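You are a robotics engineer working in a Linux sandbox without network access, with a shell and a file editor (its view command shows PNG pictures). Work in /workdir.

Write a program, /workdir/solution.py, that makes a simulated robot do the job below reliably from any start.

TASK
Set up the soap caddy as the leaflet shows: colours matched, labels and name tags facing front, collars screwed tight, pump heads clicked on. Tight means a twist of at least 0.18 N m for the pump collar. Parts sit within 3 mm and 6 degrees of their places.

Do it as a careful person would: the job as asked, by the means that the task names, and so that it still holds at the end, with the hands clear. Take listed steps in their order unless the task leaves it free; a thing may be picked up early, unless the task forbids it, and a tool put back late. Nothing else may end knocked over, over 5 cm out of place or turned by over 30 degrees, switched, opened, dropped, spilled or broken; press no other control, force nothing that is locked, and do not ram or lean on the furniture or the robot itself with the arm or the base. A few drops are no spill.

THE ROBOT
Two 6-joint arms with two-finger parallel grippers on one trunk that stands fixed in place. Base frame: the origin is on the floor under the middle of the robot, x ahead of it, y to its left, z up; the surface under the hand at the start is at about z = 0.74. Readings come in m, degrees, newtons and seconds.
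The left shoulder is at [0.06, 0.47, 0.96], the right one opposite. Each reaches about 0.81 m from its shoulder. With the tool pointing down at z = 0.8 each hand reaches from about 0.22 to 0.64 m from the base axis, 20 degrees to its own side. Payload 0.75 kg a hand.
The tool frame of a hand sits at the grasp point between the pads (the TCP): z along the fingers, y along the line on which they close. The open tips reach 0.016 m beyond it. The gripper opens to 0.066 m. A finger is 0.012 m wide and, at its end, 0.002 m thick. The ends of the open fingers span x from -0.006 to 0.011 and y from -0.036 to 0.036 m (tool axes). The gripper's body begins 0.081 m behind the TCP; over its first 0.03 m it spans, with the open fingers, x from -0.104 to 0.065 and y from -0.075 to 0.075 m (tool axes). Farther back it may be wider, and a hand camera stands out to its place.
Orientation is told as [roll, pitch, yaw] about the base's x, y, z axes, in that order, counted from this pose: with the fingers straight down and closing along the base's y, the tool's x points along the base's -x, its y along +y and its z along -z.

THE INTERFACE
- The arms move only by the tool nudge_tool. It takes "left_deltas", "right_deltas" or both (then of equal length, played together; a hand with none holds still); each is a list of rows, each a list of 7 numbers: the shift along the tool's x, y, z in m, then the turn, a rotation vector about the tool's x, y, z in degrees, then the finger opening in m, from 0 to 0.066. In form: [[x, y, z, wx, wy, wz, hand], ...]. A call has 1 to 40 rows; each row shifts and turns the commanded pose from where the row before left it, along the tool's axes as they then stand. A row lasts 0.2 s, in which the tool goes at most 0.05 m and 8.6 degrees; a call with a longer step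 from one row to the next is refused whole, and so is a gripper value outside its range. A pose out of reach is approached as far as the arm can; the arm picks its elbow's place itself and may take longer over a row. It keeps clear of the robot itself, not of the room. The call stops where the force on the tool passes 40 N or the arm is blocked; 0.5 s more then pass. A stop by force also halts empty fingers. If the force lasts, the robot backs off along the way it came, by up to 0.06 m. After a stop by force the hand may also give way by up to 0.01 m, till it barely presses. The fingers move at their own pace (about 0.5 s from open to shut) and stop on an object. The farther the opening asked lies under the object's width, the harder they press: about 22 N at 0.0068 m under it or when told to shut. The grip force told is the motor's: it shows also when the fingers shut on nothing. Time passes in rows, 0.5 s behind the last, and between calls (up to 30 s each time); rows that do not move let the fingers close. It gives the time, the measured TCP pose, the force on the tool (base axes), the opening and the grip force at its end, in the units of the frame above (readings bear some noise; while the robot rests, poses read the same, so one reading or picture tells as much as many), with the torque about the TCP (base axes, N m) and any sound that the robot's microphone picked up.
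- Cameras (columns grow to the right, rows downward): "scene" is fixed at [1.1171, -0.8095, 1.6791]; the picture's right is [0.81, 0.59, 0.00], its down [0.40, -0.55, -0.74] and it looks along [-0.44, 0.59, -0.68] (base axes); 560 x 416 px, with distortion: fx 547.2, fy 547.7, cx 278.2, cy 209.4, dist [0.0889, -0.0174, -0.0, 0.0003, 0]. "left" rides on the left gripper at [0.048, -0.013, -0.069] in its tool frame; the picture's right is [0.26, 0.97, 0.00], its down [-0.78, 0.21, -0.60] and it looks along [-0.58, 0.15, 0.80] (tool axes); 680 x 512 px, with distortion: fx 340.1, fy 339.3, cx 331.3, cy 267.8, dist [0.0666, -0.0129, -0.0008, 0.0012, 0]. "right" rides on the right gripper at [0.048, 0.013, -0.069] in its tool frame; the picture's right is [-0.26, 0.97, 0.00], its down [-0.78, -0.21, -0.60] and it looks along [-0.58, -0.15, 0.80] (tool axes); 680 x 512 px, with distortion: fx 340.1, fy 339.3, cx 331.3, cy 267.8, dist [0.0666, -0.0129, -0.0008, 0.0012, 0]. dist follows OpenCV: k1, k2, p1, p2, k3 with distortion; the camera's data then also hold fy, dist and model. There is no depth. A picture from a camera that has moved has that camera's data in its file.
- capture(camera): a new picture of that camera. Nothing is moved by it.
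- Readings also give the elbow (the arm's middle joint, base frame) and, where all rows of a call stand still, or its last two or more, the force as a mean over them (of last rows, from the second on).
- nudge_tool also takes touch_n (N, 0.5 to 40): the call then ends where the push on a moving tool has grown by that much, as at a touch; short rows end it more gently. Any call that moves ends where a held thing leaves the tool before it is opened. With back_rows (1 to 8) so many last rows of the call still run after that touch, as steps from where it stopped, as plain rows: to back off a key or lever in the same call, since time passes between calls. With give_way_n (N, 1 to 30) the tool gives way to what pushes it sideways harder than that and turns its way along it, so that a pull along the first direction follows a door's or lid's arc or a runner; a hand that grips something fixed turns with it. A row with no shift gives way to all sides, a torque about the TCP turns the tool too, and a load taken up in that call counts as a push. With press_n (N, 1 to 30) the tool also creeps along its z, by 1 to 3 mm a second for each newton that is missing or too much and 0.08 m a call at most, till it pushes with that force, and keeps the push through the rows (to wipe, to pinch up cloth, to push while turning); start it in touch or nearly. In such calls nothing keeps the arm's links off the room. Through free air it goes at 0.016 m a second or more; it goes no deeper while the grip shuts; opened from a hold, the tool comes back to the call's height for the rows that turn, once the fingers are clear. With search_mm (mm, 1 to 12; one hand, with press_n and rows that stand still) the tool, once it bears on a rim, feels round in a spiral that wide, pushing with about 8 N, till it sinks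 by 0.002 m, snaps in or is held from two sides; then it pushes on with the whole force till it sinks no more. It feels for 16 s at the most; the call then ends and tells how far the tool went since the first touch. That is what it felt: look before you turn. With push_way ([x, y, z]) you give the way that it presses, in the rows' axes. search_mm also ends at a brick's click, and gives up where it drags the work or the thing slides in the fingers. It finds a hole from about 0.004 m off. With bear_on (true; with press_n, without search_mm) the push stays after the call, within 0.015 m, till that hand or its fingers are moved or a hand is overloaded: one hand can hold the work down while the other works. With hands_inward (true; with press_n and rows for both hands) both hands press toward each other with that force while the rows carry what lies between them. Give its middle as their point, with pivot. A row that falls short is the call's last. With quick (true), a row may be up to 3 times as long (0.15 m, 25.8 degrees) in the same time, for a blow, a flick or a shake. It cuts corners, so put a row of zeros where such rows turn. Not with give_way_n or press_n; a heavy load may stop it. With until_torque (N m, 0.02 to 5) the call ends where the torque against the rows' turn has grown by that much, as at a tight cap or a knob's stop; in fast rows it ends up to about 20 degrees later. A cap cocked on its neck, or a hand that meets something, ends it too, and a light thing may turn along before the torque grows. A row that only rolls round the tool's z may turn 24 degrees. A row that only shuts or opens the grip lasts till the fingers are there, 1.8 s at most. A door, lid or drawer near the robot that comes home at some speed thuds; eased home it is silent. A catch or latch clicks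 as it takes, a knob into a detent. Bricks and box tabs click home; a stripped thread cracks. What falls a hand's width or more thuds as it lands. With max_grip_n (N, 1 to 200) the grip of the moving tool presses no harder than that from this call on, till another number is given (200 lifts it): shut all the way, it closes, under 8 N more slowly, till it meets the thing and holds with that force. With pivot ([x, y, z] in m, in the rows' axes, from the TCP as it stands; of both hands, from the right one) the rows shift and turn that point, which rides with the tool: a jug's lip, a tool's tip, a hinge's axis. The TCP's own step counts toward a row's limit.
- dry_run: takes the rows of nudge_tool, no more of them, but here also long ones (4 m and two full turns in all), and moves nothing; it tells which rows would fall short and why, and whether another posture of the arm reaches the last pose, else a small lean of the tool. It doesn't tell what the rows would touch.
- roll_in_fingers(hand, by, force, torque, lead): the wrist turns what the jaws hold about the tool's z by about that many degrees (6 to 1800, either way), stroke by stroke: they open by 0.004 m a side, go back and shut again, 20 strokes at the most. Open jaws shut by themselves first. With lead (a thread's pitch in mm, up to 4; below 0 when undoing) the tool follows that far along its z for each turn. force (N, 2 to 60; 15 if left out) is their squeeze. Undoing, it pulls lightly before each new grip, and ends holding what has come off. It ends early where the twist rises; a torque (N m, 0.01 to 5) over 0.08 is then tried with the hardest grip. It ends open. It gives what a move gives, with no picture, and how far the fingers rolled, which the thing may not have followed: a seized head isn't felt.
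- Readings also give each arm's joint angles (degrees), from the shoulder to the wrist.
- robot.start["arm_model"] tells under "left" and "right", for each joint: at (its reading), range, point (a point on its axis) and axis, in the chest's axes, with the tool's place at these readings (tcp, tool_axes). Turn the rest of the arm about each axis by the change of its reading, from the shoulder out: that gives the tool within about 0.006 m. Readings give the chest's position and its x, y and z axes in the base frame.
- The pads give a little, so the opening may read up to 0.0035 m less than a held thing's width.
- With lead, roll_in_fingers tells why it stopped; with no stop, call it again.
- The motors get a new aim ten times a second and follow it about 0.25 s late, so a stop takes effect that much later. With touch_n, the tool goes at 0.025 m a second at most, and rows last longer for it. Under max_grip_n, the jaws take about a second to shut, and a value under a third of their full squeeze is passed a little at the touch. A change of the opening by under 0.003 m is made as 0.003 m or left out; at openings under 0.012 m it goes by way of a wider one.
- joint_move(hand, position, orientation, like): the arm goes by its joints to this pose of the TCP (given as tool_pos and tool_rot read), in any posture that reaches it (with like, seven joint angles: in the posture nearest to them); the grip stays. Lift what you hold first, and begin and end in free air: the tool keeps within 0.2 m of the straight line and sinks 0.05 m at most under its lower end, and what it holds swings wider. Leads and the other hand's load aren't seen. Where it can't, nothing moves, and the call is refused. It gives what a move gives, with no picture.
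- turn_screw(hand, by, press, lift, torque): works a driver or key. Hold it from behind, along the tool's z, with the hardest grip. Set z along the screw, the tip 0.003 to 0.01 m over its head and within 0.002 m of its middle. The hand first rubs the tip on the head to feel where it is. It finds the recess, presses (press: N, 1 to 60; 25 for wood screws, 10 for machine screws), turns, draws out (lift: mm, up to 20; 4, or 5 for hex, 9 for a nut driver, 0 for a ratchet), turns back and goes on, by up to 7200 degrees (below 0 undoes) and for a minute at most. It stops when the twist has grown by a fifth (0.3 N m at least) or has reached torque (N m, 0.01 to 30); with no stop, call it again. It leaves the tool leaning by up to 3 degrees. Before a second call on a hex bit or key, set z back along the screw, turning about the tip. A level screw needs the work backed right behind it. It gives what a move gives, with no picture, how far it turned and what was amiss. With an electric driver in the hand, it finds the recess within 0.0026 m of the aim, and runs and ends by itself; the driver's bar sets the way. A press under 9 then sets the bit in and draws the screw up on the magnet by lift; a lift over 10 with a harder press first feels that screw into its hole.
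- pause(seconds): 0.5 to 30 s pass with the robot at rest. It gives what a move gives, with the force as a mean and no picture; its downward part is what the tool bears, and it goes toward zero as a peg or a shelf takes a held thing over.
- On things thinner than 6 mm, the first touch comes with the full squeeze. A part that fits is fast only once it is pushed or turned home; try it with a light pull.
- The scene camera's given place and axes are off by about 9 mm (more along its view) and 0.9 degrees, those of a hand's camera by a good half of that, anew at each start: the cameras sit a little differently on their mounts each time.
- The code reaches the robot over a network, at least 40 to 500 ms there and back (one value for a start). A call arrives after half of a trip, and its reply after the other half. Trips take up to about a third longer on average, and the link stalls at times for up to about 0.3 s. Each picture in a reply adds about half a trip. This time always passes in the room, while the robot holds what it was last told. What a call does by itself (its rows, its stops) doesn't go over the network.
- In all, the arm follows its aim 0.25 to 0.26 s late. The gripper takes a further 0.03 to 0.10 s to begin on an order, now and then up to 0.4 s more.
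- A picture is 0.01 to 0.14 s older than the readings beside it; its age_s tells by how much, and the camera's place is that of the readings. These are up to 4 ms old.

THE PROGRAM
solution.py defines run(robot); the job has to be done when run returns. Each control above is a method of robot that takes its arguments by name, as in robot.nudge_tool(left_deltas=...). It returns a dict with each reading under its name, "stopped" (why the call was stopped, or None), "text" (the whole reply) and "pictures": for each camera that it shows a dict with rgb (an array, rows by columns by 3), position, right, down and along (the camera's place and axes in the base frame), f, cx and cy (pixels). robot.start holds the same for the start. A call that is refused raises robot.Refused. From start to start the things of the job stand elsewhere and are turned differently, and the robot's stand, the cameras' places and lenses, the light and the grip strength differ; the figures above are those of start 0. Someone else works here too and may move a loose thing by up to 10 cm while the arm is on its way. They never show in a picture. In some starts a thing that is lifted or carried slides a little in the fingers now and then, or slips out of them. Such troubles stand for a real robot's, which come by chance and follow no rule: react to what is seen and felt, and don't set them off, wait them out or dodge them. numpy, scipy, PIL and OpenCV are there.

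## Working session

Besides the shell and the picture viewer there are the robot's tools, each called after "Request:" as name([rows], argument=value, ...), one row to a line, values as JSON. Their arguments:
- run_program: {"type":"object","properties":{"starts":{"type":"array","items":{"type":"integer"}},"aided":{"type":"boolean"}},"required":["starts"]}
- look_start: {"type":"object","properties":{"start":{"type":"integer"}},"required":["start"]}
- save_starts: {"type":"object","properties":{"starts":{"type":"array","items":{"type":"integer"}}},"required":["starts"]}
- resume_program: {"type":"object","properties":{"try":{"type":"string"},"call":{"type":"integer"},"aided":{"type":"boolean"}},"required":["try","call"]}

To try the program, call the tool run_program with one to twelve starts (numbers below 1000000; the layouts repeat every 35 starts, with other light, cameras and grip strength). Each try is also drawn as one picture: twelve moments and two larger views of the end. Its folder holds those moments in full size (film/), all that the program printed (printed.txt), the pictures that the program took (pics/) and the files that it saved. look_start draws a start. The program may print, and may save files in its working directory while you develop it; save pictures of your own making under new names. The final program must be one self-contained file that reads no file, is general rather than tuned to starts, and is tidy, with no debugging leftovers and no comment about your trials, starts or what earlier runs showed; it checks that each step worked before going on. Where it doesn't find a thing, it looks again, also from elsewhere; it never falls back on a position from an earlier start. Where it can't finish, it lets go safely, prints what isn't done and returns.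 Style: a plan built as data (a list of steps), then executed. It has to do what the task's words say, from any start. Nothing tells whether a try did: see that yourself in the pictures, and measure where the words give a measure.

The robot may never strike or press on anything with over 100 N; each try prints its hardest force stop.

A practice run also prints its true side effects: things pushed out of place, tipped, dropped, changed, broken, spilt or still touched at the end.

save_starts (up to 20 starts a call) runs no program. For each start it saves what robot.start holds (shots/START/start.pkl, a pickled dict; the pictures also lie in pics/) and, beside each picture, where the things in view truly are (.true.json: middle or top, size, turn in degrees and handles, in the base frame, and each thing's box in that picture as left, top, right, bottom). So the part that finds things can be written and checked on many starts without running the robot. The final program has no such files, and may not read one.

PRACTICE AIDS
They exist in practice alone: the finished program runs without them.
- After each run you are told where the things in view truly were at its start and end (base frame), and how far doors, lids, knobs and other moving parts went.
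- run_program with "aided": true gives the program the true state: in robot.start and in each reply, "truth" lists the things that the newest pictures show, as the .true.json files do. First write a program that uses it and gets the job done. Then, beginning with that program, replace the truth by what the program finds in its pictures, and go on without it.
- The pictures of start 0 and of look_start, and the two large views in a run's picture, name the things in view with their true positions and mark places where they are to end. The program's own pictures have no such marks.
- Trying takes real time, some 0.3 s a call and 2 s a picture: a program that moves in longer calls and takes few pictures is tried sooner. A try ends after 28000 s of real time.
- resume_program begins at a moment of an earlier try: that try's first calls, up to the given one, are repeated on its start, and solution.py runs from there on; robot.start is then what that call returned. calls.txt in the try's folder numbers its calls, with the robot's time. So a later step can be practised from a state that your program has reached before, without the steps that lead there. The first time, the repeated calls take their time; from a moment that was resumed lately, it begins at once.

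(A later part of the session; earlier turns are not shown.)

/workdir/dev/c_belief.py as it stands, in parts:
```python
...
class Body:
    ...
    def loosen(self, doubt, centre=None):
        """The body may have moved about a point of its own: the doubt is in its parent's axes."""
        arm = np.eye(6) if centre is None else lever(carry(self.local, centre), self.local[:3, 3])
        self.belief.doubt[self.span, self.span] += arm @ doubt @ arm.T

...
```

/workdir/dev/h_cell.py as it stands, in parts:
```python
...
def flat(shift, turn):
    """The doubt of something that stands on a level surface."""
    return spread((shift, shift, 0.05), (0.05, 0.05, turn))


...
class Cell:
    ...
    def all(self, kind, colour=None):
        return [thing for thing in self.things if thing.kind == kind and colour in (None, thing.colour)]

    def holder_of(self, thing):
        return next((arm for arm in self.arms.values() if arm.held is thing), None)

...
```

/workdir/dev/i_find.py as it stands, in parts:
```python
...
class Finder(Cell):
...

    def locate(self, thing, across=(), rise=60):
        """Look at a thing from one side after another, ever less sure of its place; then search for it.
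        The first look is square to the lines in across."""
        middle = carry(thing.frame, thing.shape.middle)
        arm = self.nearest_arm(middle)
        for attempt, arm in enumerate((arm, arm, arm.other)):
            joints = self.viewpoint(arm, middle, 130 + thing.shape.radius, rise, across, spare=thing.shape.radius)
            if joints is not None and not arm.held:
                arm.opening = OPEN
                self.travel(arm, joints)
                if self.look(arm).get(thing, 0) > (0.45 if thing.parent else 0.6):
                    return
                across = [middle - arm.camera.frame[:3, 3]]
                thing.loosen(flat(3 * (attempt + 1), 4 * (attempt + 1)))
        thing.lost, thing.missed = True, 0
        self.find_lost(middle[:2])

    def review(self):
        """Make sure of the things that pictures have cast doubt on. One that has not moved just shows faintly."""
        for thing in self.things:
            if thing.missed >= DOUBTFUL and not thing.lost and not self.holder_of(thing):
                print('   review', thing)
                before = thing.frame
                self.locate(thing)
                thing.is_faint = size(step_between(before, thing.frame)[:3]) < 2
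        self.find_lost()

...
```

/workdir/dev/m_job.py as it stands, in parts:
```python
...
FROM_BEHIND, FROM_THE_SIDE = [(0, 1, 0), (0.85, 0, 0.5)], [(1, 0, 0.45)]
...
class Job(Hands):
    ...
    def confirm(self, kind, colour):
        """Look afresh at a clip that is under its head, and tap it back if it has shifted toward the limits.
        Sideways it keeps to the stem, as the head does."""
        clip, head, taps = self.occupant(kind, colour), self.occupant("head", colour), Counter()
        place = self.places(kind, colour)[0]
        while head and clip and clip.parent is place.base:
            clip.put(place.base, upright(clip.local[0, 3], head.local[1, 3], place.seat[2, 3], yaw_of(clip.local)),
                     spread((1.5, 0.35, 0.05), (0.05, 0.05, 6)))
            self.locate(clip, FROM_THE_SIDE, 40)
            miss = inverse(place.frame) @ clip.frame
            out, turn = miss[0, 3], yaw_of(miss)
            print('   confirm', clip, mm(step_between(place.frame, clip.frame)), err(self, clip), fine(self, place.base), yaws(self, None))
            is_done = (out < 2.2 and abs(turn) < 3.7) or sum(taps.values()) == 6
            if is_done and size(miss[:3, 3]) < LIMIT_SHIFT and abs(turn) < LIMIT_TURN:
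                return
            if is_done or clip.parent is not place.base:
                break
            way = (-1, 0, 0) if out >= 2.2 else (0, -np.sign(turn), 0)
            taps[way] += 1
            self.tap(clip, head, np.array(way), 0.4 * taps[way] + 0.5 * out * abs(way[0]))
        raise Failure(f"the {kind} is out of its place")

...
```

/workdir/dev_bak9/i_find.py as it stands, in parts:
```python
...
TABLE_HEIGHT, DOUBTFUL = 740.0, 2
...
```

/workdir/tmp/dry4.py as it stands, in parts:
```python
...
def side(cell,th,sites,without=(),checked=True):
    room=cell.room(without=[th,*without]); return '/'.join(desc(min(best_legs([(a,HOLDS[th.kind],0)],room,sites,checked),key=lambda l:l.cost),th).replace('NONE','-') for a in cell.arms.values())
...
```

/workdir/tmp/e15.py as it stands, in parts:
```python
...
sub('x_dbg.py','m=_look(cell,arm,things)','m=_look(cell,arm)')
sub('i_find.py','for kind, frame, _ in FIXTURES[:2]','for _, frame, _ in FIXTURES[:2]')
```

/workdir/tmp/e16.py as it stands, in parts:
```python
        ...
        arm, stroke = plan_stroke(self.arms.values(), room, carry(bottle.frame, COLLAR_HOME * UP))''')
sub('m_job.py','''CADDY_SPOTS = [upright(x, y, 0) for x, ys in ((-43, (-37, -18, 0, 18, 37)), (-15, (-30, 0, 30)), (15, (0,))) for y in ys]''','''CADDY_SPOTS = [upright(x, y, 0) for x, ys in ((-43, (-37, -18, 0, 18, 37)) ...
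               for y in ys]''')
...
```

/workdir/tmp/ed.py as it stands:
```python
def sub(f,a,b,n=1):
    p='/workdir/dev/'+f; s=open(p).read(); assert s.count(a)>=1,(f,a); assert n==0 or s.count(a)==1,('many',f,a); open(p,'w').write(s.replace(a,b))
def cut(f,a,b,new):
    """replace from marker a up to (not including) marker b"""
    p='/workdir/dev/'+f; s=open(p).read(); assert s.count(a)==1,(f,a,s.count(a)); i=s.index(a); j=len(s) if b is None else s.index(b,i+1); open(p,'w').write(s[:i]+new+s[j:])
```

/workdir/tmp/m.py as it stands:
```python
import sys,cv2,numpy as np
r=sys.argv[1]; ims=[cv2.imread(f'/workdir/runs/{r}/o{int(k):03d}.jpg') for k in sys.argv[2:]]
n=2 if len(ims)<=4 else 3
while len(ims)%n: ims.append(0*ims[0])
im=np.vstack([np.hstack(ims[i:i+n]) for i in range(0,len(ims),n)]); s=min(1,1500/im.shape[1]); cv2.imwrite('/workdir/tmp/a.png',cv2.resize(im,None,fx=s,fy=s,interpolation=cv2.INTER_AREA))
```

```bash
cd /workdir/tmp; python3 m.py 075_start320 250 252 256 258 259 260; grep -n "def doubt_against" -A12 ../dev/c_belief.py; grep -n "def share_shown" -A10 ../dev/*.py; grep -a "confirm" ../runs/075_start321/log.txt | cut -c1-250
```

```text
82:    def doubt_against(self, other):
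83-        """How far, as a standard deviation, the body's outskirts may be off."""
84-        rows = self.rows_against(other, carry(self.frame, self.shape.middle))
85-        rows[3:] *= 0.6 * self.shape.radius
86-        return np.sqrt(np.abs(np.linalg.eigvalsh(rows @ self.belief.doubt @ rows.T)[-1]))
87-
88-    def attach(self, parent):
89-        """Let the body ride on another from now on, where it is."""
90-        self.belief.rewrite(self.span, self.rows_against(parent), 0.0)
91-        self.parent, self.local = parent, inverse(parent.frame) @ self.frame if parent else self.frame
92-
93-    def put(self, parent, local, doubt):
94-        """Forget what was known of the body and start again."""
../dev/c_belief.py:142:    def share_shown(self, body):
../dev/c_belief.py-143-        return len(self.outline(body)) / max(len(self.whole_outline(body, body.frame)), 1)
../dev/c_belief.py-144-
../dev/c_belief.py-145-    def outlines(self, bodies, spacing):
../dev/c_belief.py-146-        """The outlines that show, and how the belief's errors move their bodies before the camera."""
../dev/c_belief.py-147-        found = [(self.outline(body, spacing=spacing), body) for body in bodies]
../dev/c_belief.py-148-        return [(outline, body.rows_against(self.camera)) for outline, body in found if len(outline) >= 4]
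../dev/c_belief.py-149-
../dev/c_belief.py-150-
../dev/c_belief.py-151-def pixel_modes(belief, outlines):
../dev/c_belief.py-152-    """The ways in which the belief lets outlines move, largest first: their sizes in pixels, and for one
   confirm purple clip [ 0.33  0.06 -0.    0.    0.   -0.55] truth-belief [-0.44  0.57 -0.31] FINE B(-57.7,30.2) c(0.3,0.4,124 y0) h(0.8,0.6,138 y1) TRUE c(1,1,14d) c(0,0,2d) c(0,0,0d) h(1,1,1d) h(-0,0,2d) h(1,1,1d)
   confirm orange clip [ 0.44  0.53  0.   -0.01 -0.    1.46] truth-belief [ 0.2   0.43 -0.33] FINE B(-53.1,-41.1) c(0.4,0.2,124 y2) h(-0.2,0.4,138 y2) TRUE c(1,1,14d) c(0,0,2d) c(0,0,0d) h(1,1,1d) h(-0,0,2d)
   confirm teal clip [-0.17 -0.25 -0.   -0.04  0.02 14.45] truth-belief [ 0.11  1.65 -0.53] FINE B(-50.5,-112.3) c(0.7,0.8,124 y14) h(0.8,0.6,138 y1) TRUE c(1,1,14d) c(0,0,2d) c(0,0,0d) h(1,1,1d) h(-0,0,2d) h(1,1,1d)
   confirm teal clip [-0.24 -0.03 -0.01 -0.02  0.01  8.45] truth-belief [-0.1   1.01 -0.5 ] FINE B(-50.5,-112.3) c(0.5,0.4,124 y9) h(0.8,0.6,138 y1) TRUE c(1,0,9d) c(0,0,2d) c(0,0,0d) h(1,1,1d) h(-0,0,2d) h(1,1,1d)
   confirm teal clip [-0.31 -0.29 -0.   -0.    0.    1.96] truth-belief [-0.11  0.03 -0.53] FINE B(-50.5,-112.3) c(0.3,-0.9,124 y3) h(0.8,-0.4,138 y1) TRUE c(0,-1,3d) c(0,0,2d) c(0,0,0d) h(1,-0,1d) h(-0,0,2d) h(1,1,1d)
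```

```bash
cd /workdir; cat dev/k_hands.py
```

```text
# ---------------------------------------------------------------------- taking things and putting them

def sliding(shift, turn):
    """The doubt, in the tool's axes, of a thing that may have slid between the pads."""
    return spread((shift, 0.1 * shift, shift), (0.3 * turn, turn, 0.3 * turn))


Fit = namedtuple("Fit", "base seat way entry enough lift sight corner lean", defaults=(None, None))
FITS = {
    "tag": Fit("caddy", (SLOT_X, 0, 20), UP, 14, 3, 28, 10, (2, 22), (3, 8)),
    "bottle": Fit("caddy", (POCKET_X, 0, 8), UP, 26, 4, 40, 25, (23, 23), (7, 7)),
    "pump": Fit("bottle", (0, 0, 7.5), UP, 111.5, 4, 125, 45),
    "collar": Fit("bottle", (0, 0, 115.7), UP, 35, 9, 25, 0),
    "clip": Fit("bottle", (0, 0, 123.8), np.array([1.0, 0, 0]), 18, 3, 40, 6),
    "head": Fit("bottle", (0, 0, 136.9), UP, 13.6, 8, 25, 0),
}
COLLAR_HOME, THREAD_PITCH, FIRM_TWIST, FINEST_GRIP_STEP = 107.8, 3.175, 0.23, 3.05
SEATED_DOUBTS = {"tag": flat(0.3, 0.5), "bottle": flat(0.3, 0.5), "pump": spread((1, 1, 0.2), (0.7, 0.7, 0)),
                 "collar": spread((0.3, 0.3, 1.5), (2, 2, 0)), "clip": flat(1.5, 4),
                 "head": spread((0.3, 0.3, 1), (0.5, 0.5, 4))}
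LEAN_IN = [(-3, -4, 4, 1), (-3, -4, -2.5, 1), (3.5, -4, -4, 1), (2.5, 3.5, -4.5, 1), (1.5, 2.5, -11, 0.2)]


class Hands(Finder):
    """What the arms do with any kind of thing."""

    def sighted(self, arm, thing, is_sure=False):
        """Look at a thing; a faint match will do if there is little doubt that it is there."""
        if self.look(arm).get(thing, 0) < (0.3 if is_sure or thing.is_faint else 0.5):
            thing.missed = DOUBTFUL
            raise Trouble(f"the {thing} is not where it was")

    def grasp(self, arm, thing, hold, way):
        """Come to a thing from a way off, in the world's axes, and shut the fingers on it."""
        arm.opening = hold.opening
        self.travel(arm, arm.solve(pose(way) @ thing.frame @ hold.tool)[0], [arm.solve(thing.frame @ hold.tool)[0]])
        self.sighted(arm, thing)
        arm.line(pose(12 * unit(way)) @ thing.frame @ hold.tool)
        self.sighted(arm, thing, is_sure=True)
        arm.reach(thing.frame @ hold.tool, 1.2)
        self.look(arm)
        arm.grip(0)
        if abs(arm.width + 1 - hold.width) > 2.5:
            print('      width', state(arm), rel(arm.tool, thing, hold.tool)); self.look(arm)
            thing.missed, thing.failed_holds = DOUBTFUL, thing.failed_holds + [hold]
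            raise Trouble(f"the fingers did not get a proper hold of the {thing}")
        if not arm.other.held:
            thing.last_site = Site(thing.parent, thing.local, FITS[thing.kind].lift * UP)
        thing.attach(arm.tool)
        arm.held, arm.hold = thing, hold
        self.centre_in_fingers(arm)
        arm.hold = hold._replace(tool=inverse(thing.local))

    def take(self, arm, thing, hold):
        """Grip a thing and lift it out of where it stands."""
        self.grasp(arm, thing, hold, HOVER * UP)
        start = arm.frame
        arm.free_spot = carry(raised(start, FITS[thing.kind].lift), FINGERTIP)
        arm.line(raised(start, 12), pace=6, free=False)
        arm.line(raised(start, FITS[thing.kind].lift), pace=15, free=False)
        self.see_held(arm)

    def hand_over(self, giver, hold):
        """Pass what an arm holds to the other arm."""
        thing, joints = giver.held, plan_meeting(giver, self.room(), hold)
        if joints is None:
            raise Trouble(f"the {thing} cannot be passed from hand to hand")
        self.travel(giver, joints)
        self.see_held(giver)
        thing.loosen(sliding(2, 2), giver.hold.point)
        self.grasp(giver.other, thing, hold, -APPROACH * (thing.frame @ hold.tool)[:3, 2])
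        print('      passed', state(giver), state(giver.other))
        giver.held, giver.free_spot = None, carry(giver.frame, FINGERTIP - APPROACH * UP)
        giver.grip(giver.hold.opening)
        giver.back_out()
        self.see_held(giver.other)

    def centre_in_fingers(self, arm):
        """Shut fingers have the thing midway between them, and square to their pads."""
        thing, point = arm.held, carry(arm.held.local, arm.hold.point)
        aslant = np.degrees(thing.local[1, 2])
        thing.loosen(spread((0.5, 0.5 + abs(point[1]), 0.5), (1 + abs(aslant), 1, 3)), arm.hold.point)
        rows = thing.rows_against(arm.tool, carry(thing.frame, arm.hold.point))
        self.belief.measure(np.array([rows[1], np.cross(thing.local[:3, 2], (0, 1, 0)) @ rows[3:]]),
                            -np.array([point[1], thing.local[1, 2]]), np.diag([0.2, 0.01]) ** 2)

    def see_held(self, arm, watchers=()):
        """Measure anew how a thing sits in the fingers, where it may have slid. The farther it would have
        to have slid, the better the pictures have to match."""
        thing, shots = arm.held, [self.shot(each) for each in (*watchers, arm)]
        for shot in shots:
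            self.fit(shot, [other for other in self.things if other is not thing])
        if thing.kind == "head":
            self.turn_spout(shots[-1], thing)
        kept, fits, points = self.belief.keep(), [], np.array([(0, 0, 0), arm.hold.point])
        for start, shift, turn in ((None, 0.5, 0.7), (None, 4, 5), (None, 8, 15), (inverse(arm.hold.tool), 1.5, 2)):
            self.belief.restore(kept)
            if start is not None:
                thing.put(arm.tool, start, spread(0.4, 0.5))
            before = carry(thing.local, points)
            thing.loosen(sliding(shift, turn), arm.hold.point)
            for shot in shots:
                self.fit_together(shot, [thing], 0.0)
            outlines = [outline for outline in (shot.outline(thing) for shot in shots) if len(outline) >= 12]
            slid = max(map(size, carry(thing.local, points) - before))
            match = np.mean([outline.match() for outline in outlines] or 0)
            fits.append((match - 0.01 * (shift + slid), self.belief.keep()))
        match, best = max(fits, key=lambda fit: fit[0])
        self.belief.restore(best)
        dbg_held(self, arm, shots, [round(f[0], 2) for f in fits], inhand(arm))
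        if match < 0.25 and not thing.is_fast:
            raise Trouble(f"the {thing} cannot be made out in the fingers")

    def see_home(self, arm, base, seat, watchers):
        """See how the held thing sits in its seat. A bottle that is let go leaning rocks and throws its clip off,
        so the hand at a clip or a head moves till the bottle stands upright and the clip is all the way on."""
        thing, way = arm.held, (base.frame @ seat)[:3, :3] @ FITS[arm.held.kind].way
        if thing.kind not in ("clip", "head"):
            return self.see_held(arm, watchers)
        for tries_left in (3, 2, 1, 0):
            arm.relax()
            standing = base.local
            base.loosen(spread(0, (0.7, 0.7, 0)))
            try:
                self.see_held(arm, watchers)
                shift, out = -seat[2, 3] * base.frame[:3, 2] * (1, 1, 0), self.way_out(thing, base, seat)
                if thing.kind == "clip" and out < 6:
                    shift -= max(out - 0.5, 0) * way + max((thing.frame - base.frame @ seat)[2, 3] - 1.5, 0) * UP
                print('      ease', -seat[2, 3] * base.frame[:2, 2], rel(thing, base, seat), shift, fine(self, base))
            finally:
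                base.put(self.caddy, standing, SEATED_DOUBTS["bottle"])
            if size(shift) < 1 or not tries_left:
                return
            arm.line(pose(shift) @ arm.frame, pace=3)

    def let_go(self, arm):
        """Take the load off, open the fingers and lift them clear."""
        arm.relax()
        if arm.held.kind in ('clip', 'head'): print('      relaxed', state(arm), fine(self, arm.held))
        arm.held.attach(None)
        arm.held = None
        arm.grip(arm.hold.opening)
        arm.line(raised(arm.frame, HOVER), pace=10)

    def watch(self, worker, point, later):
        """Bring the other arm's camera to look at a point from across the worker's own line of sight.
        Returns the arms that watch now: that one, or none."""
        sight = point - (worker.shoulder.frame @ chain(later[0])[6] @ worker.camera.local)[:3, 3]
        joints = self.viewpoint(worker.other, point, 160, 25, [sight, sight * (1, 1, 0)], later, spare=45)
        path = None if joints is None else route(worker.other, self.room(worker.other), joints)
        if not path:
            return []
        worker.other.opening = OPEN
        worker.other.fly(path)
        return [worker.other]

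    def tool_for(self, arm, base, seat, out, aside=(0, 0)):
        """The tool's pose at which the held thing is a way out of its seat, and aside of it.
        A clip tips so easily between the fingers that the hand does not follow its tipping."""
        way, held = FITS[arm.held.kind].way, arm.held.local
        if arm.held.kind == "clip":
            held = pose(carry(held, arm.hold.point), arm.hold.tool[:3, :3].T) @ pose(-arm.hold.point)
        shift = out * way + aside[0] * np.cross((0, 1, 0), way) + (0, aside[1], 0)
        return base.frame @ seat @ pose(shift) @ inverse(held)

    def way_out(self, thing, base, seat):
        """How far a thing is from its seat, along the way by which it goes in."""
        return (inverse(base.frame @ seat) @ thing.frame)[:3, 3] @ FITS[thing.kind].way

    def line_up(self, arm, base, seat):
        """Bring the held thing just before its seat, and measure how the two stand to each other.
        Returns the arms that watch."""
        fit = FITS[arm.held.kind]
        joints = arm.solve(np.array([self.tool_for(arm, base, seat, out) for out in (fit.entry + 8, 0)]))[0]
        hover = arm.solve(raised(self.tool_for(arm, base, seat, fit.entry + 8), 20))[0]
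        self.travel(arm, hover, joints)
        watchers = self.watch(arm, carry(base.frame @ seat, fit.entry * fit.way + fit.sight * UP), joints)
        self.see_held(arm, watchers)
        arm.line(self.tool_for(arm, base, seat, fit.entry + 8), pace=8)
        sights = [self.look(arm)]
        print('      own', rel(arm.held, base, seat), inhand(arm), err(self, arm.held))
        for watcher in watchers:
            arm.held.loosen(sliding(1.5, 1.5) + spread(0.3, 0.7), arm.hold.point)
            sights.append(self.look(watcher))
            print('      obs', rel(arm.held, base, seat), inhand(arm), err(self, arm.held))
        matches = [sight[each] for sight in sights for each in (base, self.caddy) if each in sight]
        if max(matches, default=1) < 0.25 and not base.is_faint:
            base.missed = self.caddy.missed = DOUBTFUL
            raise Trouble(f"the {base} is not where it was")
        return watchers

    def lean_in(self, arm, base, seat, attempt):
        """Dip one corner of the held thing into its opening, slide it against the walls and straighten it."""
        thing, fit = arm.held, FITS[arm.held.kind]
        options = []
        for signs in itertools.product((-1, 1), repeat=2):
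            corner, tools = np.r_[np.multiply(signs, fit.corner), 0], []
            for x, y, out, lean in LEAN_IN:
                axes = spin(np.radians(lean * np.array([-signs[1] * fit.lean[1], signs[0] * fit.lean[0], 0])))
                place = corner + np.r_[np.multiply(signs, (x, y)), fit.entry + out]
                tools.append(base.frame @ seat @ pose(place, axes) @ pose(-corner) @ inverse(thing.local))
            joints, costs = arm.solve(np.array(tools))
            gap = self.room(arm, without=[base]).gaps(arm.balls(joints), enough=8.0).min()
            options.append((costs.max() - 0.5 * gap, tools))
        options.sort(key=lambda option: option[0])
        options = [tools for cost, tools in options if cost <= options[0][0] + 1.5]
        first, *others = options[attempt % len(options)]
        arm.line(first, pace=6)
        arm.glide(*others)
        print('      lean', rel(thing, base, seat))
        if self.way_out(thing, base, seat) > fit.entry - 5:
            self.jiggle(arm, others[-1])

    def jiggle(self, arm, tool):
        """Free a thing that has stuck on its way in: bear on it, turning it to and fro as it circles a little."""
        middle = (tool @ arm.held.local)[:3, 3]
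        arm.glide(*[pose(middle) @ upright(np.cos(turn), np.sin(turn), 0, 2.5 * np.sin(turn)) @ pose(-middle) @ tool
                    for turn in np.radians(range(90, 721, 90))], tool, pace=3.0)
        self.caddy.loosen(flat(0.7, 0.7))
        print('      jiggled', mm(arm.miss(tool, arm.held.local[:3, 3])))

    def push_home(self, arm, base, seat):
        """Lower the held thing into its seat, and press lightly. Stop if it stands on something on the way."""
        thing = arm.held
        for out in np.arange(0, self.way_out(thing, base, seat) - 8, 24)[::-1]:
            arm.line(self.tool_for(arm, base, seat, out), pace=6, free=False)
            if self.way_out(thing, base, seat) > out + 10:
                return
        arm.press(self.tool_for(arm, base, seat, 0), -2.5 * UP, thing.local[:3, 3])
        if self.way_out(thing, base, seat) > 2.5:
            self.jiggle(arm, self.tool_for(arm, base, seat, -1))

    def slide_on(self, arm, base, seat):
        """Slide the held clip round the stem, but not so far that the bottle leans. Stop if a prong catches."""
        point = arm.held.local[:3, 3]
        mouth, midway, home = [raised(self.tool_for(arm, base, seat, out), 1.5) for out in (15, 7, 0.6)]
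        arm.reach(mouth, 0.9, point)
        print('      mouth', rel(arm.held, base, seat))
        arm.line(midway, pace=3)
        print('      midway', rel(arm.held, base, seat))
        if size(arm.miss(midway, point)[:2]) < 3:
            arm.reach(home, 0.9, point)
        print('      slid', rel(arm.held, base, seat), state(arm))

    def press_on(self, arm, base, seat):
        """Lower the held head onto the spigot and click it on. It had better come down a little behind than
        in front: a stem that is jerked forward flings its clip off."""
        head, entry, behind = arm.held, FITS["head"].entry, (-0.7, 0)
        arm.reach(self.tool_for(arm, base, seat, entry + 7, behind), 1.5, head.local[:3, 3])
        print('      reach', rel(head, base, seat))
        arm.line(self.tool_for(arm, base, seat, entry - 4, behind), pace=4, free=False)
        print('      down', rel(head, base, seat))
        self.click(arm, base, seat)

    def click(self, arm, base, seat):
        """Press the held head down, harder and harder till it snaps. Stop if it has missed the spigot."""
        head, aside = arm.held, np.zeros(2)
        for force in range(3, 22, 3):
            out = self.way_out(head, base, seat)
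            if force > 9 and out > FITS["head"].entry - 2.5:
                break
            aside -= (inverse(base.frame) @ head.frame)[:2, 3]
            arm.press(self.tool_for(arm, base, seat, max(out - 3, 0), aside), -force * UP, head.local[:3, 3])
            print('      press', force, rel(head, base, seat), state(arm), fine(self, base) if force > 3 else '')
            if "snap" in arm.reply["text"]:
                break
        if "snap" not in arm.reply["text"]:
            arm.grip(0)
        head.is_fast = "snap" in arm.reply["text"]

    def insert(self, arm, base, seat):
        """Put the held thing into its seat, and see that it is there. False if it will not go in, or has slid
        so far in the fingers that their tips would be in the way."""
        thing, fit = arm.held, FITS[arm.held.kind]
        way = (base.frame @ seat)[:3, :3] @ fit.way
        for attempt in range(4):
            watchers = self.line_up(arm, base, seat)
            if thing.kind in ("clip", "head") and size(carry(thing.local, arm.hold.point) - FINGERTIP + 3.5 * UP) > 6:
                break
            if fit.corner:
                self.lean_in(arm, base, seat, attempt)
            if not fit.corner or self.way_out(thing, base, seat) < fit.entry - 5:
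                {"clip": self.slide_on, "head": self.press_on}.get(thing.kind, self.push_home)(arm, base, seat)
                self.see_home(arm, base, seat, watchers)
                print('      home', rel(thing, base, seat), state(arm), err(self, thing))
                above = (thing.frame - base.frame @ seat)[2, 3]
                if thing.is_fast or max(self.way_out(thing, base, seat), above) < fit.enough:
                    return True
            arm.line(pose((fit.entry + 10 - self.way_out(thing, base, seat)) * way) @ arm.frame, pace=6, free=False)
        return False

    def leave_in(self, arm, base, seat):
        """Let go of the held thing in its seat, and see how it sits."""
        thing = arm.held
        self.let_go(arm)
        self.caddy.loosen(flat(0.3, 0.2))
        thing.put(base, seat, SEATED_DOUBTS[thing.kind])
        self.sighted(arm, thing, is_sure=True)
        print('   seated', rel(thing, base, seat), err(self, thing), self.robot.calls, yaws(self, arm))

    def regrip(self, thing, site):
        """Take hold of a thing that is at a site, more or less. Returns the arm, and the arms that watch."""
        arm, hold, *_ = easiest(self.arms.values(), self.room(without=[thing]), thing.kind, site._replace(way=UP))
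        if arm is None:
            raise Trouble(f"the {thing} does not sit as it should, and is out of reach")
        print('== regrip', thing, rel(thing, site.base, site.seat))
        self.grasp(arm, thing, hold, HOVER * UP)
        return arm, self.watch(arm, thing.frame[:3, 3], [arm.joints])

    def straighten(self, thing, site):
        """Bring a thing that sits askew to its place, without lifting it."""
        (arm, watchers), is_clip = self.regrip(thing, site), thing.kind == "clip"
        arm.reach(raised(self.tool_for(arm, site.base, site.seat, 0.6 * is_clip), is_clip), 0.9, thing.local[:3, 3])
        self.see_home(arm, site.base, site.seat, watchers)
        self.leave_in(arm, site.base, site.seat)

    def tap(self, clip, head, way, depth):
        """Tap the tab of a clip that sits under a head, so that it skids a little along a way of its own.
        The arm is too jerky for that: it stands still while the fingers close to a depth beyond the touch."""
        point = np.array([24.7 if way[0] else 23, -3.6 * way[1], 7])
        site = Site(clip.parent, clip.local, np.zeros(3))
        arm, hold, *_ = plan_tap(self.arms.values(), self.room(without=[clip]), site, point, way)
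        if arm is None:
            return
        print('== tap', clip, way, depth, desc(Leg(arm, hold, site, _[1]), clip))
        arm.opening = OPEN
        hover, *later = arm.solve(site.frame @ hold.tool @ np.array([pose(-HOVER * UP), np.eye(4)]))[0]
        self.travel(arm, hover, later)
        self.sighted(arm, site.base, is_sure=True)
        arm.reach(site.frame @ hold.tool, 1.5)
        self.look(arm)
        last = max(touching_opening(clip, arm.frame) - 2 * depth, touching_opening(head, arm.frame, 1.0))
        for opening in np.arange(last, min(last + 10, OPEN - FINEST_GRIP_STEP), FINEST_GRIP_STEP)[::-1]:
            arm.grip(opening); print('      tapped', opening, arm.width, fine(self, site.base))
        arm.grip(OPEN)
        arm.back_out()

    def press_again(self, head, site):
        """Press a head that was not heard to snap. If it still is not, it has to be seen to be home."""
        arm, watchers = self.regrip(head, site)
        self.click(arm, site.base, site.seat)
        self.see_home(arm, site.base, site.seat, watchers)
        if not head.is_fast and self.way_out(head, site.base, site.seat) > 1.5:
            raise Trouble("the head does not click on")
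        head.is_fast = True
        self.leave_in(arm, site.base, site.seat)

    def set_down(self, arm, site):
        """Stand the held thing on an open surface."""
        thing = arm.held
        self.travel(arm, arm.solve(site.frame @ pose(site.way) @ inverse(thing.local))[0])
        self.see_held(arm)
        arm.line(raised(site.frame, 6) @ inverse(thing.local), pace=6)
        arm.glide(raised(site.frame, -2.5) @ inverse(thing.local))
        place = upright(*thing.frame[:2, 3], site.frame[2, 3], yaw_of(thing.frame))
        self.let_go(arm)
        thing.put(None, place, flat(1.5, 2))
        self.sighted(arm, thing)

    def tighten(self, collar):
        """Screw a collar down stroke by stroke. Near the thread's end the turn goes in small steps, till the twist
        is firm. The steps are counted: that tells the height better than a picture from above."""
        bottle, room = collar.parent, self.room(without=[collar])
        arm, stroke = plan_stroke(self.arms.values(), room, carry(bottle.frame, COLLAR_HOME * UP))
        if arm is None:
            raise Trouble("no arm can turn the collar")
        print('   stroke', arm.side, len(stroke), 180 - tilt_of(stroke[0]))
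        sinking = THREAD_PITCH * STROKE_STEP / 360

        def path(lower=0.0):
            return list(arm.solve(np.array([pose(collar.frame[:3, 3] - lower * (0.5 + k * sinking) * UP) @ tool
                                            for k, tool in enumerate(stroke)]))[0])

        arm.opening = STROKE_OPENING
        self.travel(arm, arm.solve(pose(collar.frame[:3, 3] + HOVER * UP) @ stroke[0])[0], later=path())
        self.sighted(arm, collar, is_sure=True)
        arm.line(pose(collar.frame[:3, 3]) @ stroke[0], pace=8)
        top = FITS["collar"].seat[2]
        height = max(top - collar.steps_turned * sinking, min(collar.local[2, 3], top) - 2.5, COLLAR_HOME)
        idle, steps_left, is_tight = [], (height - COLLAR_HOME) / sinking, False
        while not is_tight and steps_left > -60:
            self.sighted(arm, bottle)
            turn, done = path(lower=1.0), 0
            arm.grip(0)
            while abs(arm.width + 1 - HOLDS["collar"][0].width) < 2.5 and done < len(turn) - 1 and not is_tight:
                count = int(np.clip(steps_left - 7, 1, len(turn) - 1 - done))
                done, steps_left, collar.steps_turned = done + count, steps_left - count, collar.steps_turned + count
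                collar.local[2, 3] = COLLAR_HOME + max(steps_left, 0) * sinking
                arm.follow(turn[done - count + 1:done + 1], free=False, start=turn[done - count])
                is_tight = arm.twist() > FIRM_TWIST + np.clip(np.median(idle or [0.1]), 0.02, 0.1)
                idle.append(arm.twist())
            arm.relax()
            arm.grip(STROKE_OPENING)
            if not done:
                break
            if not is_tight:
                arm.follow(path()[done::-1])
        arm.line(raised(arm.frame, HOVER), pace=10)
        collar.loosen(spread((0.1, 0.1, 2), 0))
        self.caddy.loosen(flat(0.3, 0.3))
        self.sighted(arm, collar, is_sure=True)
        print('   tightened', is_tight, round(steps_left), np.array(idle), rel(collar, bottle), err(self, collar))
        if not is_tight or collar.local[2, 3] > COLLAR_HOME + 3:
            raise Trouble("the collar is not tight")
        collar.is_fast = True

    def drag(self, target):
        """Give the caddy one pull toward a pose, with shut fingers in a pocket."""
        caddy = self.caddy
        leg, slack, pull, end = plan_pull(self.arms.values(), self.room(without=[caddy]), caddy, target)
        arm, tool = leg.arm, leg.site.seat @ leg.hold.tool
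        arm.opening = 0.0
        self.travel(arm, arm.solve(raised(caddy.frame @ tool, HOVER))[0])
        self.sighted(arm, caddy)
        arm.line(caddy.frame @ tool, pace=10)
        arm.free_spot, caddy.missed = None, DOUBTFUL
        arm.line(caddy.frame @ pose(slack) @ tool, pace=6, free=False)
        arm.shove(caddy.frame @ pose(slack + pull) @ tool, FINGERTIP)
        arm.relax()
        back = pose(-0.6 * caddy.frame[:3, :3] @ slack) @ arm.frame
        arm.line(back, raised(back, HOVER), pace=10)
        caddy.put(None, end, flat(4 + 0.1 * size(pull), 2 + 0.06 * size(pull)))
        print('   drag', desc(leg, caddy), leg.hold.point, slack, pull, 'predicted', mm(step_between(target, caddy.frame)))
        self.locate(caddy)
```

View /workdir/tmp/a.png

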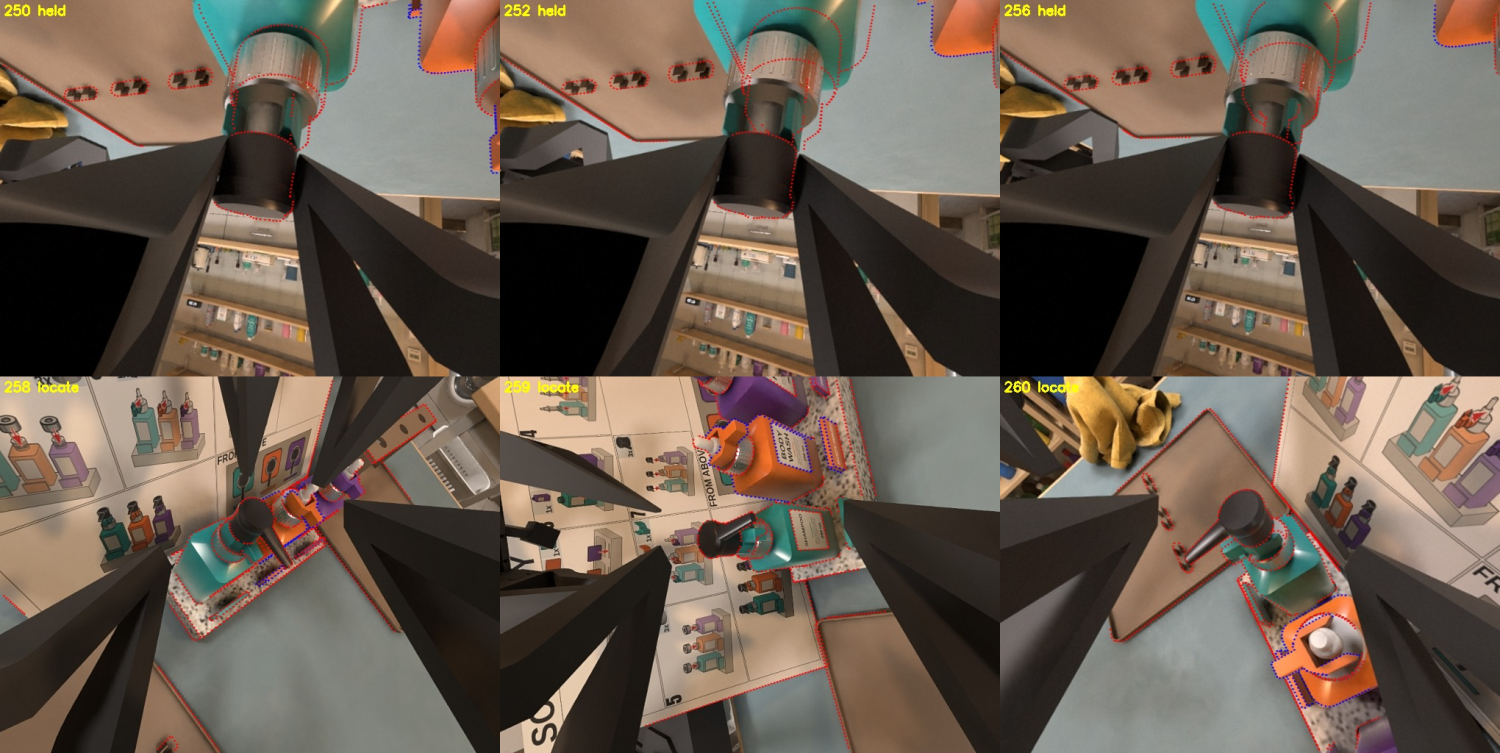

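```bash
cd /workdir/tmp; cat > e1.py <<'EOF'
from ed import *
sub('i_find.py', '''    def locate(self, thing, across=(), rise=60):
        """Look at a thing from one side after another, ever less sure of its place; then search for it.
        The first look is square to the lines in across."""''', '''    def locate(self, thing, across=(), rise=60, play=3.0):
        """Look at a thing from one side after another, each time allowing its place more play; then search for it.
        The first look is square to the lines in across."""''')
sub('i_find.py', "thing.loosen(flat(3 * (attempt + 1), 4 * (attempt + 1)))", "thing.loosen(flat(play * (attempt + 1), 4 * (attempt + 1)))")
sub('i_find.py', '''    def review(self):
        """Make sure of the things that pictures have cast doubt on. One that has not moved just shows faintly."""
        for thing in self.things:
            if thing.missed >= DOUBTFUL and not thing.lost and not self.holder_of(thing):
''', '''    def is_covered(self, thing):
        """Whether a thing is a clip under a head, which shows only to a look from the side."""
        return thing.kind == "clip" and thing.parent in [head.parent for head in self.all("head") if head.parent]

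    def review(self):
        """Make sure of the things that pictures have cast doubt on. One that has not moved just shows faintly."""
        for thing in self.things:
            if thing.missed >= DOUBTFUL and not (thing.lost or self.holder_of(thing) or self.is_covered(thing)):
''')
sub('m_job.py', "self.locate(clip, FROM_THE_SIDE, 40)", "self.locate(clip, FROM_THE_SIDE, rise=40, play=0.5)")
EOF
python3 e1.py; cd ..; cp -r dev dev_bak11; for r in runs/074_start* runs/075_start*; do awk '/STEP 33/{f=1} f' $r/log.txt | grep -a "locate" | sed 's/tool \[.*\]//' | grep -ao "[a-z]* clip:[0-9.]*" | tr '\n' ' '; echo; done; grep -a "tightened" runs/075_start*/log.txt | cut -c1-140
```

```text
orange clip:0.10 
teal clip:0.28 







purple clip:0.42 
purple clip:0.33 
teal clip:0.20 





teal clip:0.07 


runs/075_start312/log.txt:   tightened True -6 [-0.03 -0.03  0.04  0.03  0.04  0.06 -0.02 -0.05 -0.05 -0.01 -0.   -0.03 -0.03 -0.01  0.    0
runs/075_start312/log.txt:   tightened True -4 [ 0.01  0.07  0.06  0.03  0.07  0.    0.05  0.05  0.06  0.04  0.07  0.03 -0.01  0.05  0.17  0
runs/075_start312/log.txt:   tightened True -4 [ 0.02  0.02  0.01  0.07  0.04  0.07  0.05  0.05 -0.01  0.02  0.04  0.01  0.04  0.08  0.15  0
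runs/075_start313/log.txt:   tightened True -7 [-0.11  0.03 -0.02  0.02 -0.04  0.11 -0.    0.07  0.05  0.02  0.02  0.05  0.02 -0.06 -0.06 -0
runs/075_start313/log.txt:   tightened True -11 [ 0.   -0.02  0.08  0.04  0.11  0.05  0.09 -0.01  0.08  0.04  0.01  0.01  0.06  0.07  0.07  
runs/075_start313/log.txt:   tightened True -5 [ 0.    0.02  0.04  0.   -0.04 -0.02  0.04 -0.04  0.   -0.    0.01 -0.02  0.03  0.01  0.    0
runs/075_start315/log.txt:   tightened True -7 [ 0.02  0.04  0.03 -0.01  0.01 -0.02 -0.02 -0.   -0.01  0.02 -0.03  0.01 -0.02 -0.01  0.09  0
runs/075_start315/log.txt:   tightened True -6 [-0.1   0.01 -0.04  0.02  0.07  0.02  0.06  0.06  0.1   0.08  0.01 -0.03 -0.02  0.03  0.    0
runs/075_start315/log.txt:   tightened True -5 [ 0.04  0.03 -0.05 -0.04  0.03  0.01  0.02  0.06  0.1   0.02  0.08  0.08  0.05  0.    0.08  0
runs/075_start316/log.txt:   tightened True -5 [ 0.07 -0.04 -0.02 -0.04  0.03  0.08  0.05 -0.02  0.07 -0.01  0.01  0.04  0.03  0.05  0.12  0
runs/075_start316/log.txt:   tightened True -5 [0.05 0.04 0.06 0.06 0.03 0.   0.03 0.01 0.04 0.03 0.03 0.06 0.   0.01 0.04 0.13 0.3 ] [  0.2
runs/075_start316/log.txt:   tightened True -6 [ 0.06  0.06  0.    0.05  0.03  0.05  0.03  0.04  0.02  0.02  0.07  0.04 -0.01  0.06  0.08  0
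runs/075_start317/log.txt:   tightened True -11 [ 0.01  0.02  0.03  0.07  0.03  0.01  0.02  0.04  0.05  0.04  0.02  0.04  0.05  0.03  0.07 -
runs/075_start317/log.txt:   tightened True -5 [0.05 0.08 0.03 0.07 0.07 0.03 0.04 0.01 0.04 0.05 0.03 0.05 0.03 0.04 0.08 0.09 0.31] [  0.1
runs/075_start317/log.txt:   tightened True -8 [ 0.07  0.04  0.05  0.08  0.03 -0.01  0.02  0.02  0.06  0.05  0.03  0.05  0.01  0.02  0.04  0
runs/075_start318/log.txt:   tightened True -9 [ 0.05  0.08  0.13  0.04  0.09  0.11  0.15  0.03  0.06  0.03  0.02  0.04 -0.01  0.06  0.09  0
runs/075_start318/log.txt:   tightened True -5 [ 0.02  0.03  0.04 -0.01  0.04  0.03  0.07  0.    0.02  0.06  0.07  0.    0.06  0.06  0.13  0
runs/075_start318/log.txt:   tightened True -4 [0.04 0.07 0.05 0.03 0.07 0.02 0.04 0.04 0.04 0.03 0.   0.02 0.02 0.07 0.15 0.34] [  0.37  -0
runs/075_start319/log.txt:   tightened True -4 [ 0.1  -0.03  0.05 -0.01 -0.02  0.03  0.07  0.04  0.   -0.01  0.02  0.03  0.04  0.03  0.05  0
runs/075_start319/log.txt:   tightened True -4 [0.08 0.03 0.   0.01 0.01 0.03 0.04 0.02 0.07 0.06 0.07 0.04 0.02 0.08 0.17 0.36] [  -0.11   
runs/075_start319/log.txt:   tightened True -7 [0.01 0.03 0.05 0.04 0.03 0.06 0.06 0.05 0.06 0.01 0.04 0.07 0.   0.08 0.05 0.12 0.15 0.28 0.
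runs/075_start320/log.txt:   tightened True -4 [0.05 0.03 0.05 0.07 0.04 0.06 0.06 0.04 0.04 0.03 0.05 0.04 0.09 0.08 0.21 0.35] [ -0.09   0
runs/075_start320/log.txt:   tightened True -3 [0.02 0.01 0.04 0.03 0.07 0.05 0.06 0.03 0.03 0.07 0.01 0.06 0.13 0.25 0.37] [  0.15   0.45 1
runs/075_start320/log.txt:   tightened True -4 [ 0.06  0.02 -0.   -0.02  0.06 -0.03  0.01  0.    0.06  0.04  0.04 -0.    0.03  0.03  0.1   0
runs/075_start321/log.txt:   tightened True -6 [0.05 0.08 0.07 0.07 0.04 0.06 0.04 0.06 0.12 0.08 0.1  0.08 0.02 0.06 0.08 0.13 0.28 0.39] [
runs/075_start321/log.txt:   tightened True -5 [-0.02 -0.03 -0.01  0.03 -0.01 -0.02  0.09  0.05  0.07  0.1   0.04  0.03  0.06  0.02  0.01  0
runs/075_start321/log.txt:   tightened True -5 [ 0.01  0.02 -0.01 -0.09 -0.06  0.04  0.01  0.04  0.02 -0.06 -0.01  0.05 -0.05 -0.03 -0.03  0
runs/075_start322/log.txt:   tightened True -3 [0.06 0.06 0.   0.03 0.06 0.06 0.04 0.04 0.03 0.02 0.04 0.05 0.12 0.16 0.32] [  0.13  -0.28 1
runs/075_start322/log.txt:   tightened True -5 [-0.01  0.03 -0.02  0.02  0.06  0.1  -0.    0.06  0.04  0.04  0.04  0.01  0.08  0.02  0.13  0
runs/075_start322/log.txt:   tightened True -7 [ 0.07 -0.01 -0.04 -0.01 -0.    0.03  0.01  0.02  0.03  0.02  0.02  0.03  0.03  0.01  0.01  0
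runs/075_start323/log.txt:   tightened True -5 [ 0.05 -0.1  -0.06  0.02 -0.04  0.05  0.    0.02  0.02  0.01  0.03  0.02 -0.   -0.03 -0.   -0
runs/075_start323/log.txt:   tightened True -6 [ 0.02  0.06  0.04  0.1   0.07  0.05  0.03 -0.01  0.02  0.02  0.01  0.01  0.01  0.    0.05  0
runs/075_start323/log.txt:   tightened True -5 [ 0.03  0.03  0.01  0.02  0.01  0.06  0.1  -0.03 -0.01  0.03  0.05  0.05  0.    0.02  0.07  0
```

```bash
cd /workdir; cat fin.py; cat dev/w_run.py; sed -n 1,60p dev/a_geo.py; cat dev/x_dbg.py | head -80
```

```text
import glob,re,ast,sys,collections
src=''.join(open(f).read() for f in sorted(glob.glob('/workdir/dev/[a-w]_*.py')))
out=[]
for l in src.split('\n'):
    s=l.strip()
    if s.startswith(('print(','dbg_')) or re.match(r"if .*: print\(",s): continue
    l=re.sub(r'; print\(.*$','',l)
    out.append(re.sub(r'\bsay\(','print(',l))
src='\n'.join(out); dest=sys.argv[1] if len(sys.argv)>1 else '/workdir/solution.py'
open(dest,'w').write(src)
tree=ast.parse(src)
import builtins
loads=collections.Counter(); stores=collections.Counter()
for n in ast.walk(tree):
    if isinstance(n,ast.Name): (loads if isinstance(n.ctx,ast.Load) else stores)[n.id]+=1
    elif isinstance(n,ast.Attribute): (loads if isinstance(n.ctx,ast.Load) else stores)[n.attr]+=1
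    elif isinstance(n,(ast.FunctionDef,ast.ClassDef)): stores[n.name]+=1
    elif isinstance(n,ast.arg): stores[n.arg]+=1
    elif isinstance(n,ast.alias): stores[n.asname or n.name]+=1
    elif isinstance(n,ast.ExceptHandler) and n.name: stores[n.name]+=1
print('never read:',[k for k in stores if not loads[k] and not k.startswith('_')])
print('undefined:',{n.id for n in ast.walk(tree) if isinstance(n,ast.Name) and n.id not in stores and not hasattr(builtins,n.id)})
for f in ast.walk(tree):
    if isinstance(f,ast.FunctionDef):
        L={n.id for n in ast.walk(f) if isinstance(n,ast.Name) and isinstance(n.ctx,ast.Load)}
        S={n.id for n in ast.walk(f) if isinstance(n,ast.Name) and isinstance(n.ctx,ast.Store)}|{a.arg for a in f.args.args}
        u=S-L-{'_','self'}
        if u: print('unused in',f.name,u)
print(len(out),'lines; long:',[i+1 for i,l in enumerate(out) if len(l)>125])


def run(robot):
    kit = find_kit(robot.start["pictures"]["scene"])
    for camera in ("scene", "left", "right"):
        if kit is None:
            kit = find_kit(robot.capture(camera=camera)["pictures"][camera])
    if kit is None:
        say("Nothing is done: the trays with the parts were not found.")
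    else:
        Job(robot, kit).work(PLAN)
"""Sets up the soap caddy with two arms.

Lengths are in millimetres. The world's frame lies on the table between the two trays, with x toward
the caddy's front. Every picture is matched against models of the parts and of the fingers, and one
Kalman filter keeps the poses of the parts and the calibration of the arms.
"""
import functools
import itertools
from collections import Counter, namedtuple

import cv2
import numpy as np
from scipy.linalg import block_diag
from scipy.spatial.distance import cdist
from scipy.spatial.transform import Rotation

# ---------------------------------------------------------------------- poses

UP = np.array([0.0, 0.0, 1.0])


def spin(vector):
    return cv2.Rodrigues(np.asarray(vector, float))[0]


def spin_of(matrix):
    return Rotation.from_matrix(matrix).as_rotvec()


def about(axis, degrees):
    return spin(np.eye(3)["xyz".index(axis)] * np.radians(degrees))


def pose(place=(0, 0, 0), axes=np.eye(3)):
    result = np.eye(4)
    result[:3, :3], result[:3, 3] = axes, place
    return result


def upright(x, y, z, yaw=0.0):
    return pose((x, y, z), about("z", yaw))


def inverse(frame):
    return pose(-frame[:3, :3].T @ frame[:3, 3], frame[:3, :3].T)


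def carry(frame, points):
    return np.asarray(points) @ frame[:3, :3].T + frame[:3, 3]


def raised(frame, height):
    return pose(height * UP) @ frame


def yaw_of(frame):
    return np.degrees(np.arctan2(frame[1, 0], frame[0, 0]))


def tilt_of(frame):


import pickle, time, os, sys, traceback
np.set_printoptions(precision=2,suppress=True,linewidth=220)
D=np.degrees
import builtins
def print(*a,**k):
    with open('log.txt','a') as f: builtins.print(*a,file=f,**k)
def say(*a): print('FAILED',*a); builtins.print(*a)
def mm(x): return np.r_[x[:3],D(x[3:])]
NPIC=[0]; LOOKS=[]
def overlay(shot,things,name,k=1):
    im=shot.view.rgb.copy()
    for t in things:
        if getattr(t,'lost',False) or not shot.may_show(t): continue
        for p in shot.outline(t,spacing=5.).pixels: cv2.circle(im,tuple((p*8).astype(int)),5,(255,0,0) if getattr(t,'colour',0)!='orange' else (0,0,255),-1,cv2.LINE_AA,3)
    NPIC[0]+=1; cv2.putText(im,f'{NPIC[0]} {name}',(5,20),0,.6,(255,255,0),2)
    cv2.imwrite(f'o{NPIC[0]:03d}.jpg',im[...,::-1],[1,92])
_note=Arm.note; LOG=[]
_aim_at=Arm.aim_at
def aim_at(self,aim): self._abs=aim.copy(); _aim_at(self,aim)
Arm.aim_at=aim_at
def save_log(): pickle.dump(LOG,open('log.pkl','wb'))
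def note(self,reply):
    _note(self,reply); LOG.append((self.side,self.joints,np.array(reply[self.side+'_ft_force']),np.array(reply[self.side+'_moment']),getattr(self,'_abs',None),self.ways.copy(),str(self.held),reply['time'])); self._abs=None
    extra=[l for l in reply['text'].split('\n') if not l.startswith(('left_','right_','time','chest','right joints','left joints','stops so far'))]
    if extra: print('      !',reply['time'],extra)
Arm.note=note
def state(a): s=a.side; r=a.reply; return f"t={r['time']} F={np.array(r[s+'_ft_force'])} M={np.array(r[s+'_moment'])} w={a.width:.1f}/{r[s+'_finger_force']}"
def kit_of(truth):
    b=np.mean([t['centre'] for t in truth if t['name']=='square pump bottle'],0)*1000; p=np.mean([t['centre'] for t in truth if t['name']=='dip tube pump'],0)*1000
    d=p-b; yaw=np.arctan2(d[1],d[0])-np.arctan2(580,-22); R=spin([0,0,yaw]); o=b+R@[40,290,0]; o[2]=740
    return pose(o,R)
def dbg_survey(cell,shots):
    for sh in shots: overlay(sh,cell.things,'survey')
_look=Cell.look
def look(cell,arm,name=None,things=None):
    name=name or sys._getframe(1).f_code.co_name
    t=time.process_time(); before=arm.frame; m=_look(cell,arm)
    print('   look',NPIC[0]+1,name,'tool',mm(step_between(before,arm.frame)),arm.side[0],' '.join(f'{k}:{v:.2f}' for k,v in m.items() if v<.5 or k in(arm.held,arm.other.held) or k.kind=='caddy' or (name=='survey' and k.kind in('tray','rack','leaflet'))),f'{time.process_time()-t:.1f}s')
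    overlay(cell.last_shot,cell.things,name); back=inverse(arm.camera.frame)
    LOOKS.append(dict(n=NPIC[0],call=cell.robot.r_calls(),side=arm.side,width=arm.width,tool=back@arm.frame,cam=arm.camera.frame,things=[(t.kind,t.colour,back@t.frame,m.get(t),t is arm.held) for t in cell.things])); pickle.dump(LOOKS[-1],open('looks.pkl','ab')); return m
Cell.look=lambda cell,arm,things=None: look(cell,arm,sys._getframe(1).f_code.co_name,things)
def save_state(cell,name):
    r=cell.robot; cell.robot=None; cell.last_shot=None
    for a in cell.arms.values(): a.robot=None; a.reply={k:v for k,v in a.reply.items() if k!='pictures'}
    import copy
    pickle.dump(dump(cell),open(name+'.pkl','wb')); cell.robot=r
    for a in cell.arms.values(): a.robot=r
    print('SAVED',name,'call',r.calls)
def dump(cell):
    import io
    class P(pickle.Pickler):
        def persistent_id(self,o):
            if isinstance(o,type) and globals().get(o.__name__) is o and o.__module__==Cell.__module__: return ('class',o.__name__)
            if isinstance(o,Shape):
                for k,v in SHAPES.items():
                    if v is o: return ('shape',k)
    f=io.BytesIO(); P(f).dump(cell); return f.getvalue()
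def load_state(path,robot):
    import io
    class U(pickle.Unpickler):
        def persistent_load(self,p): return globals()[p[1]] if p[0]=='class' else SHAPES[p[1]]
    cell=U(io.BytesIO(pickle.load(open(path,'rb')))).load(); cell.robot=robot
    for a in cell.arms.values(): a.robot=robot; a.other=cell.arms['left' if a.side=='right' else 'right']
    return cell
class Counted:
    def __init__(s,r): s.r=r; s.calls=0; s.start=r.start; s.Refused=r.Refused
    def r_calls(s): return s.calls
    def __getattr__(s,n):
        f=getattr(s.r,n)
        def g(**k):
            r=f(**k); s.calls+=1
            if r.get('truth') and 'pictures' in r and r['pictures']: s.truth=r['truth']
            return r
        return g
def sweep(cell,arm,T): cell.travel(arm,arm.solve(T)[0])
def rel(a,b,T=np.eye(4)): return mm(step_between(T,inverse(b.frame)@a.frame))
def see(cell,a,P,d,rise,az=None,name='see',**k):
    q=cell.viewpoint(a,np.array(P,float),d,rise,[] if az is None else [about('z',az)[:,1]],**k); cell.travel(a,q); return look(cell,a,name)
```

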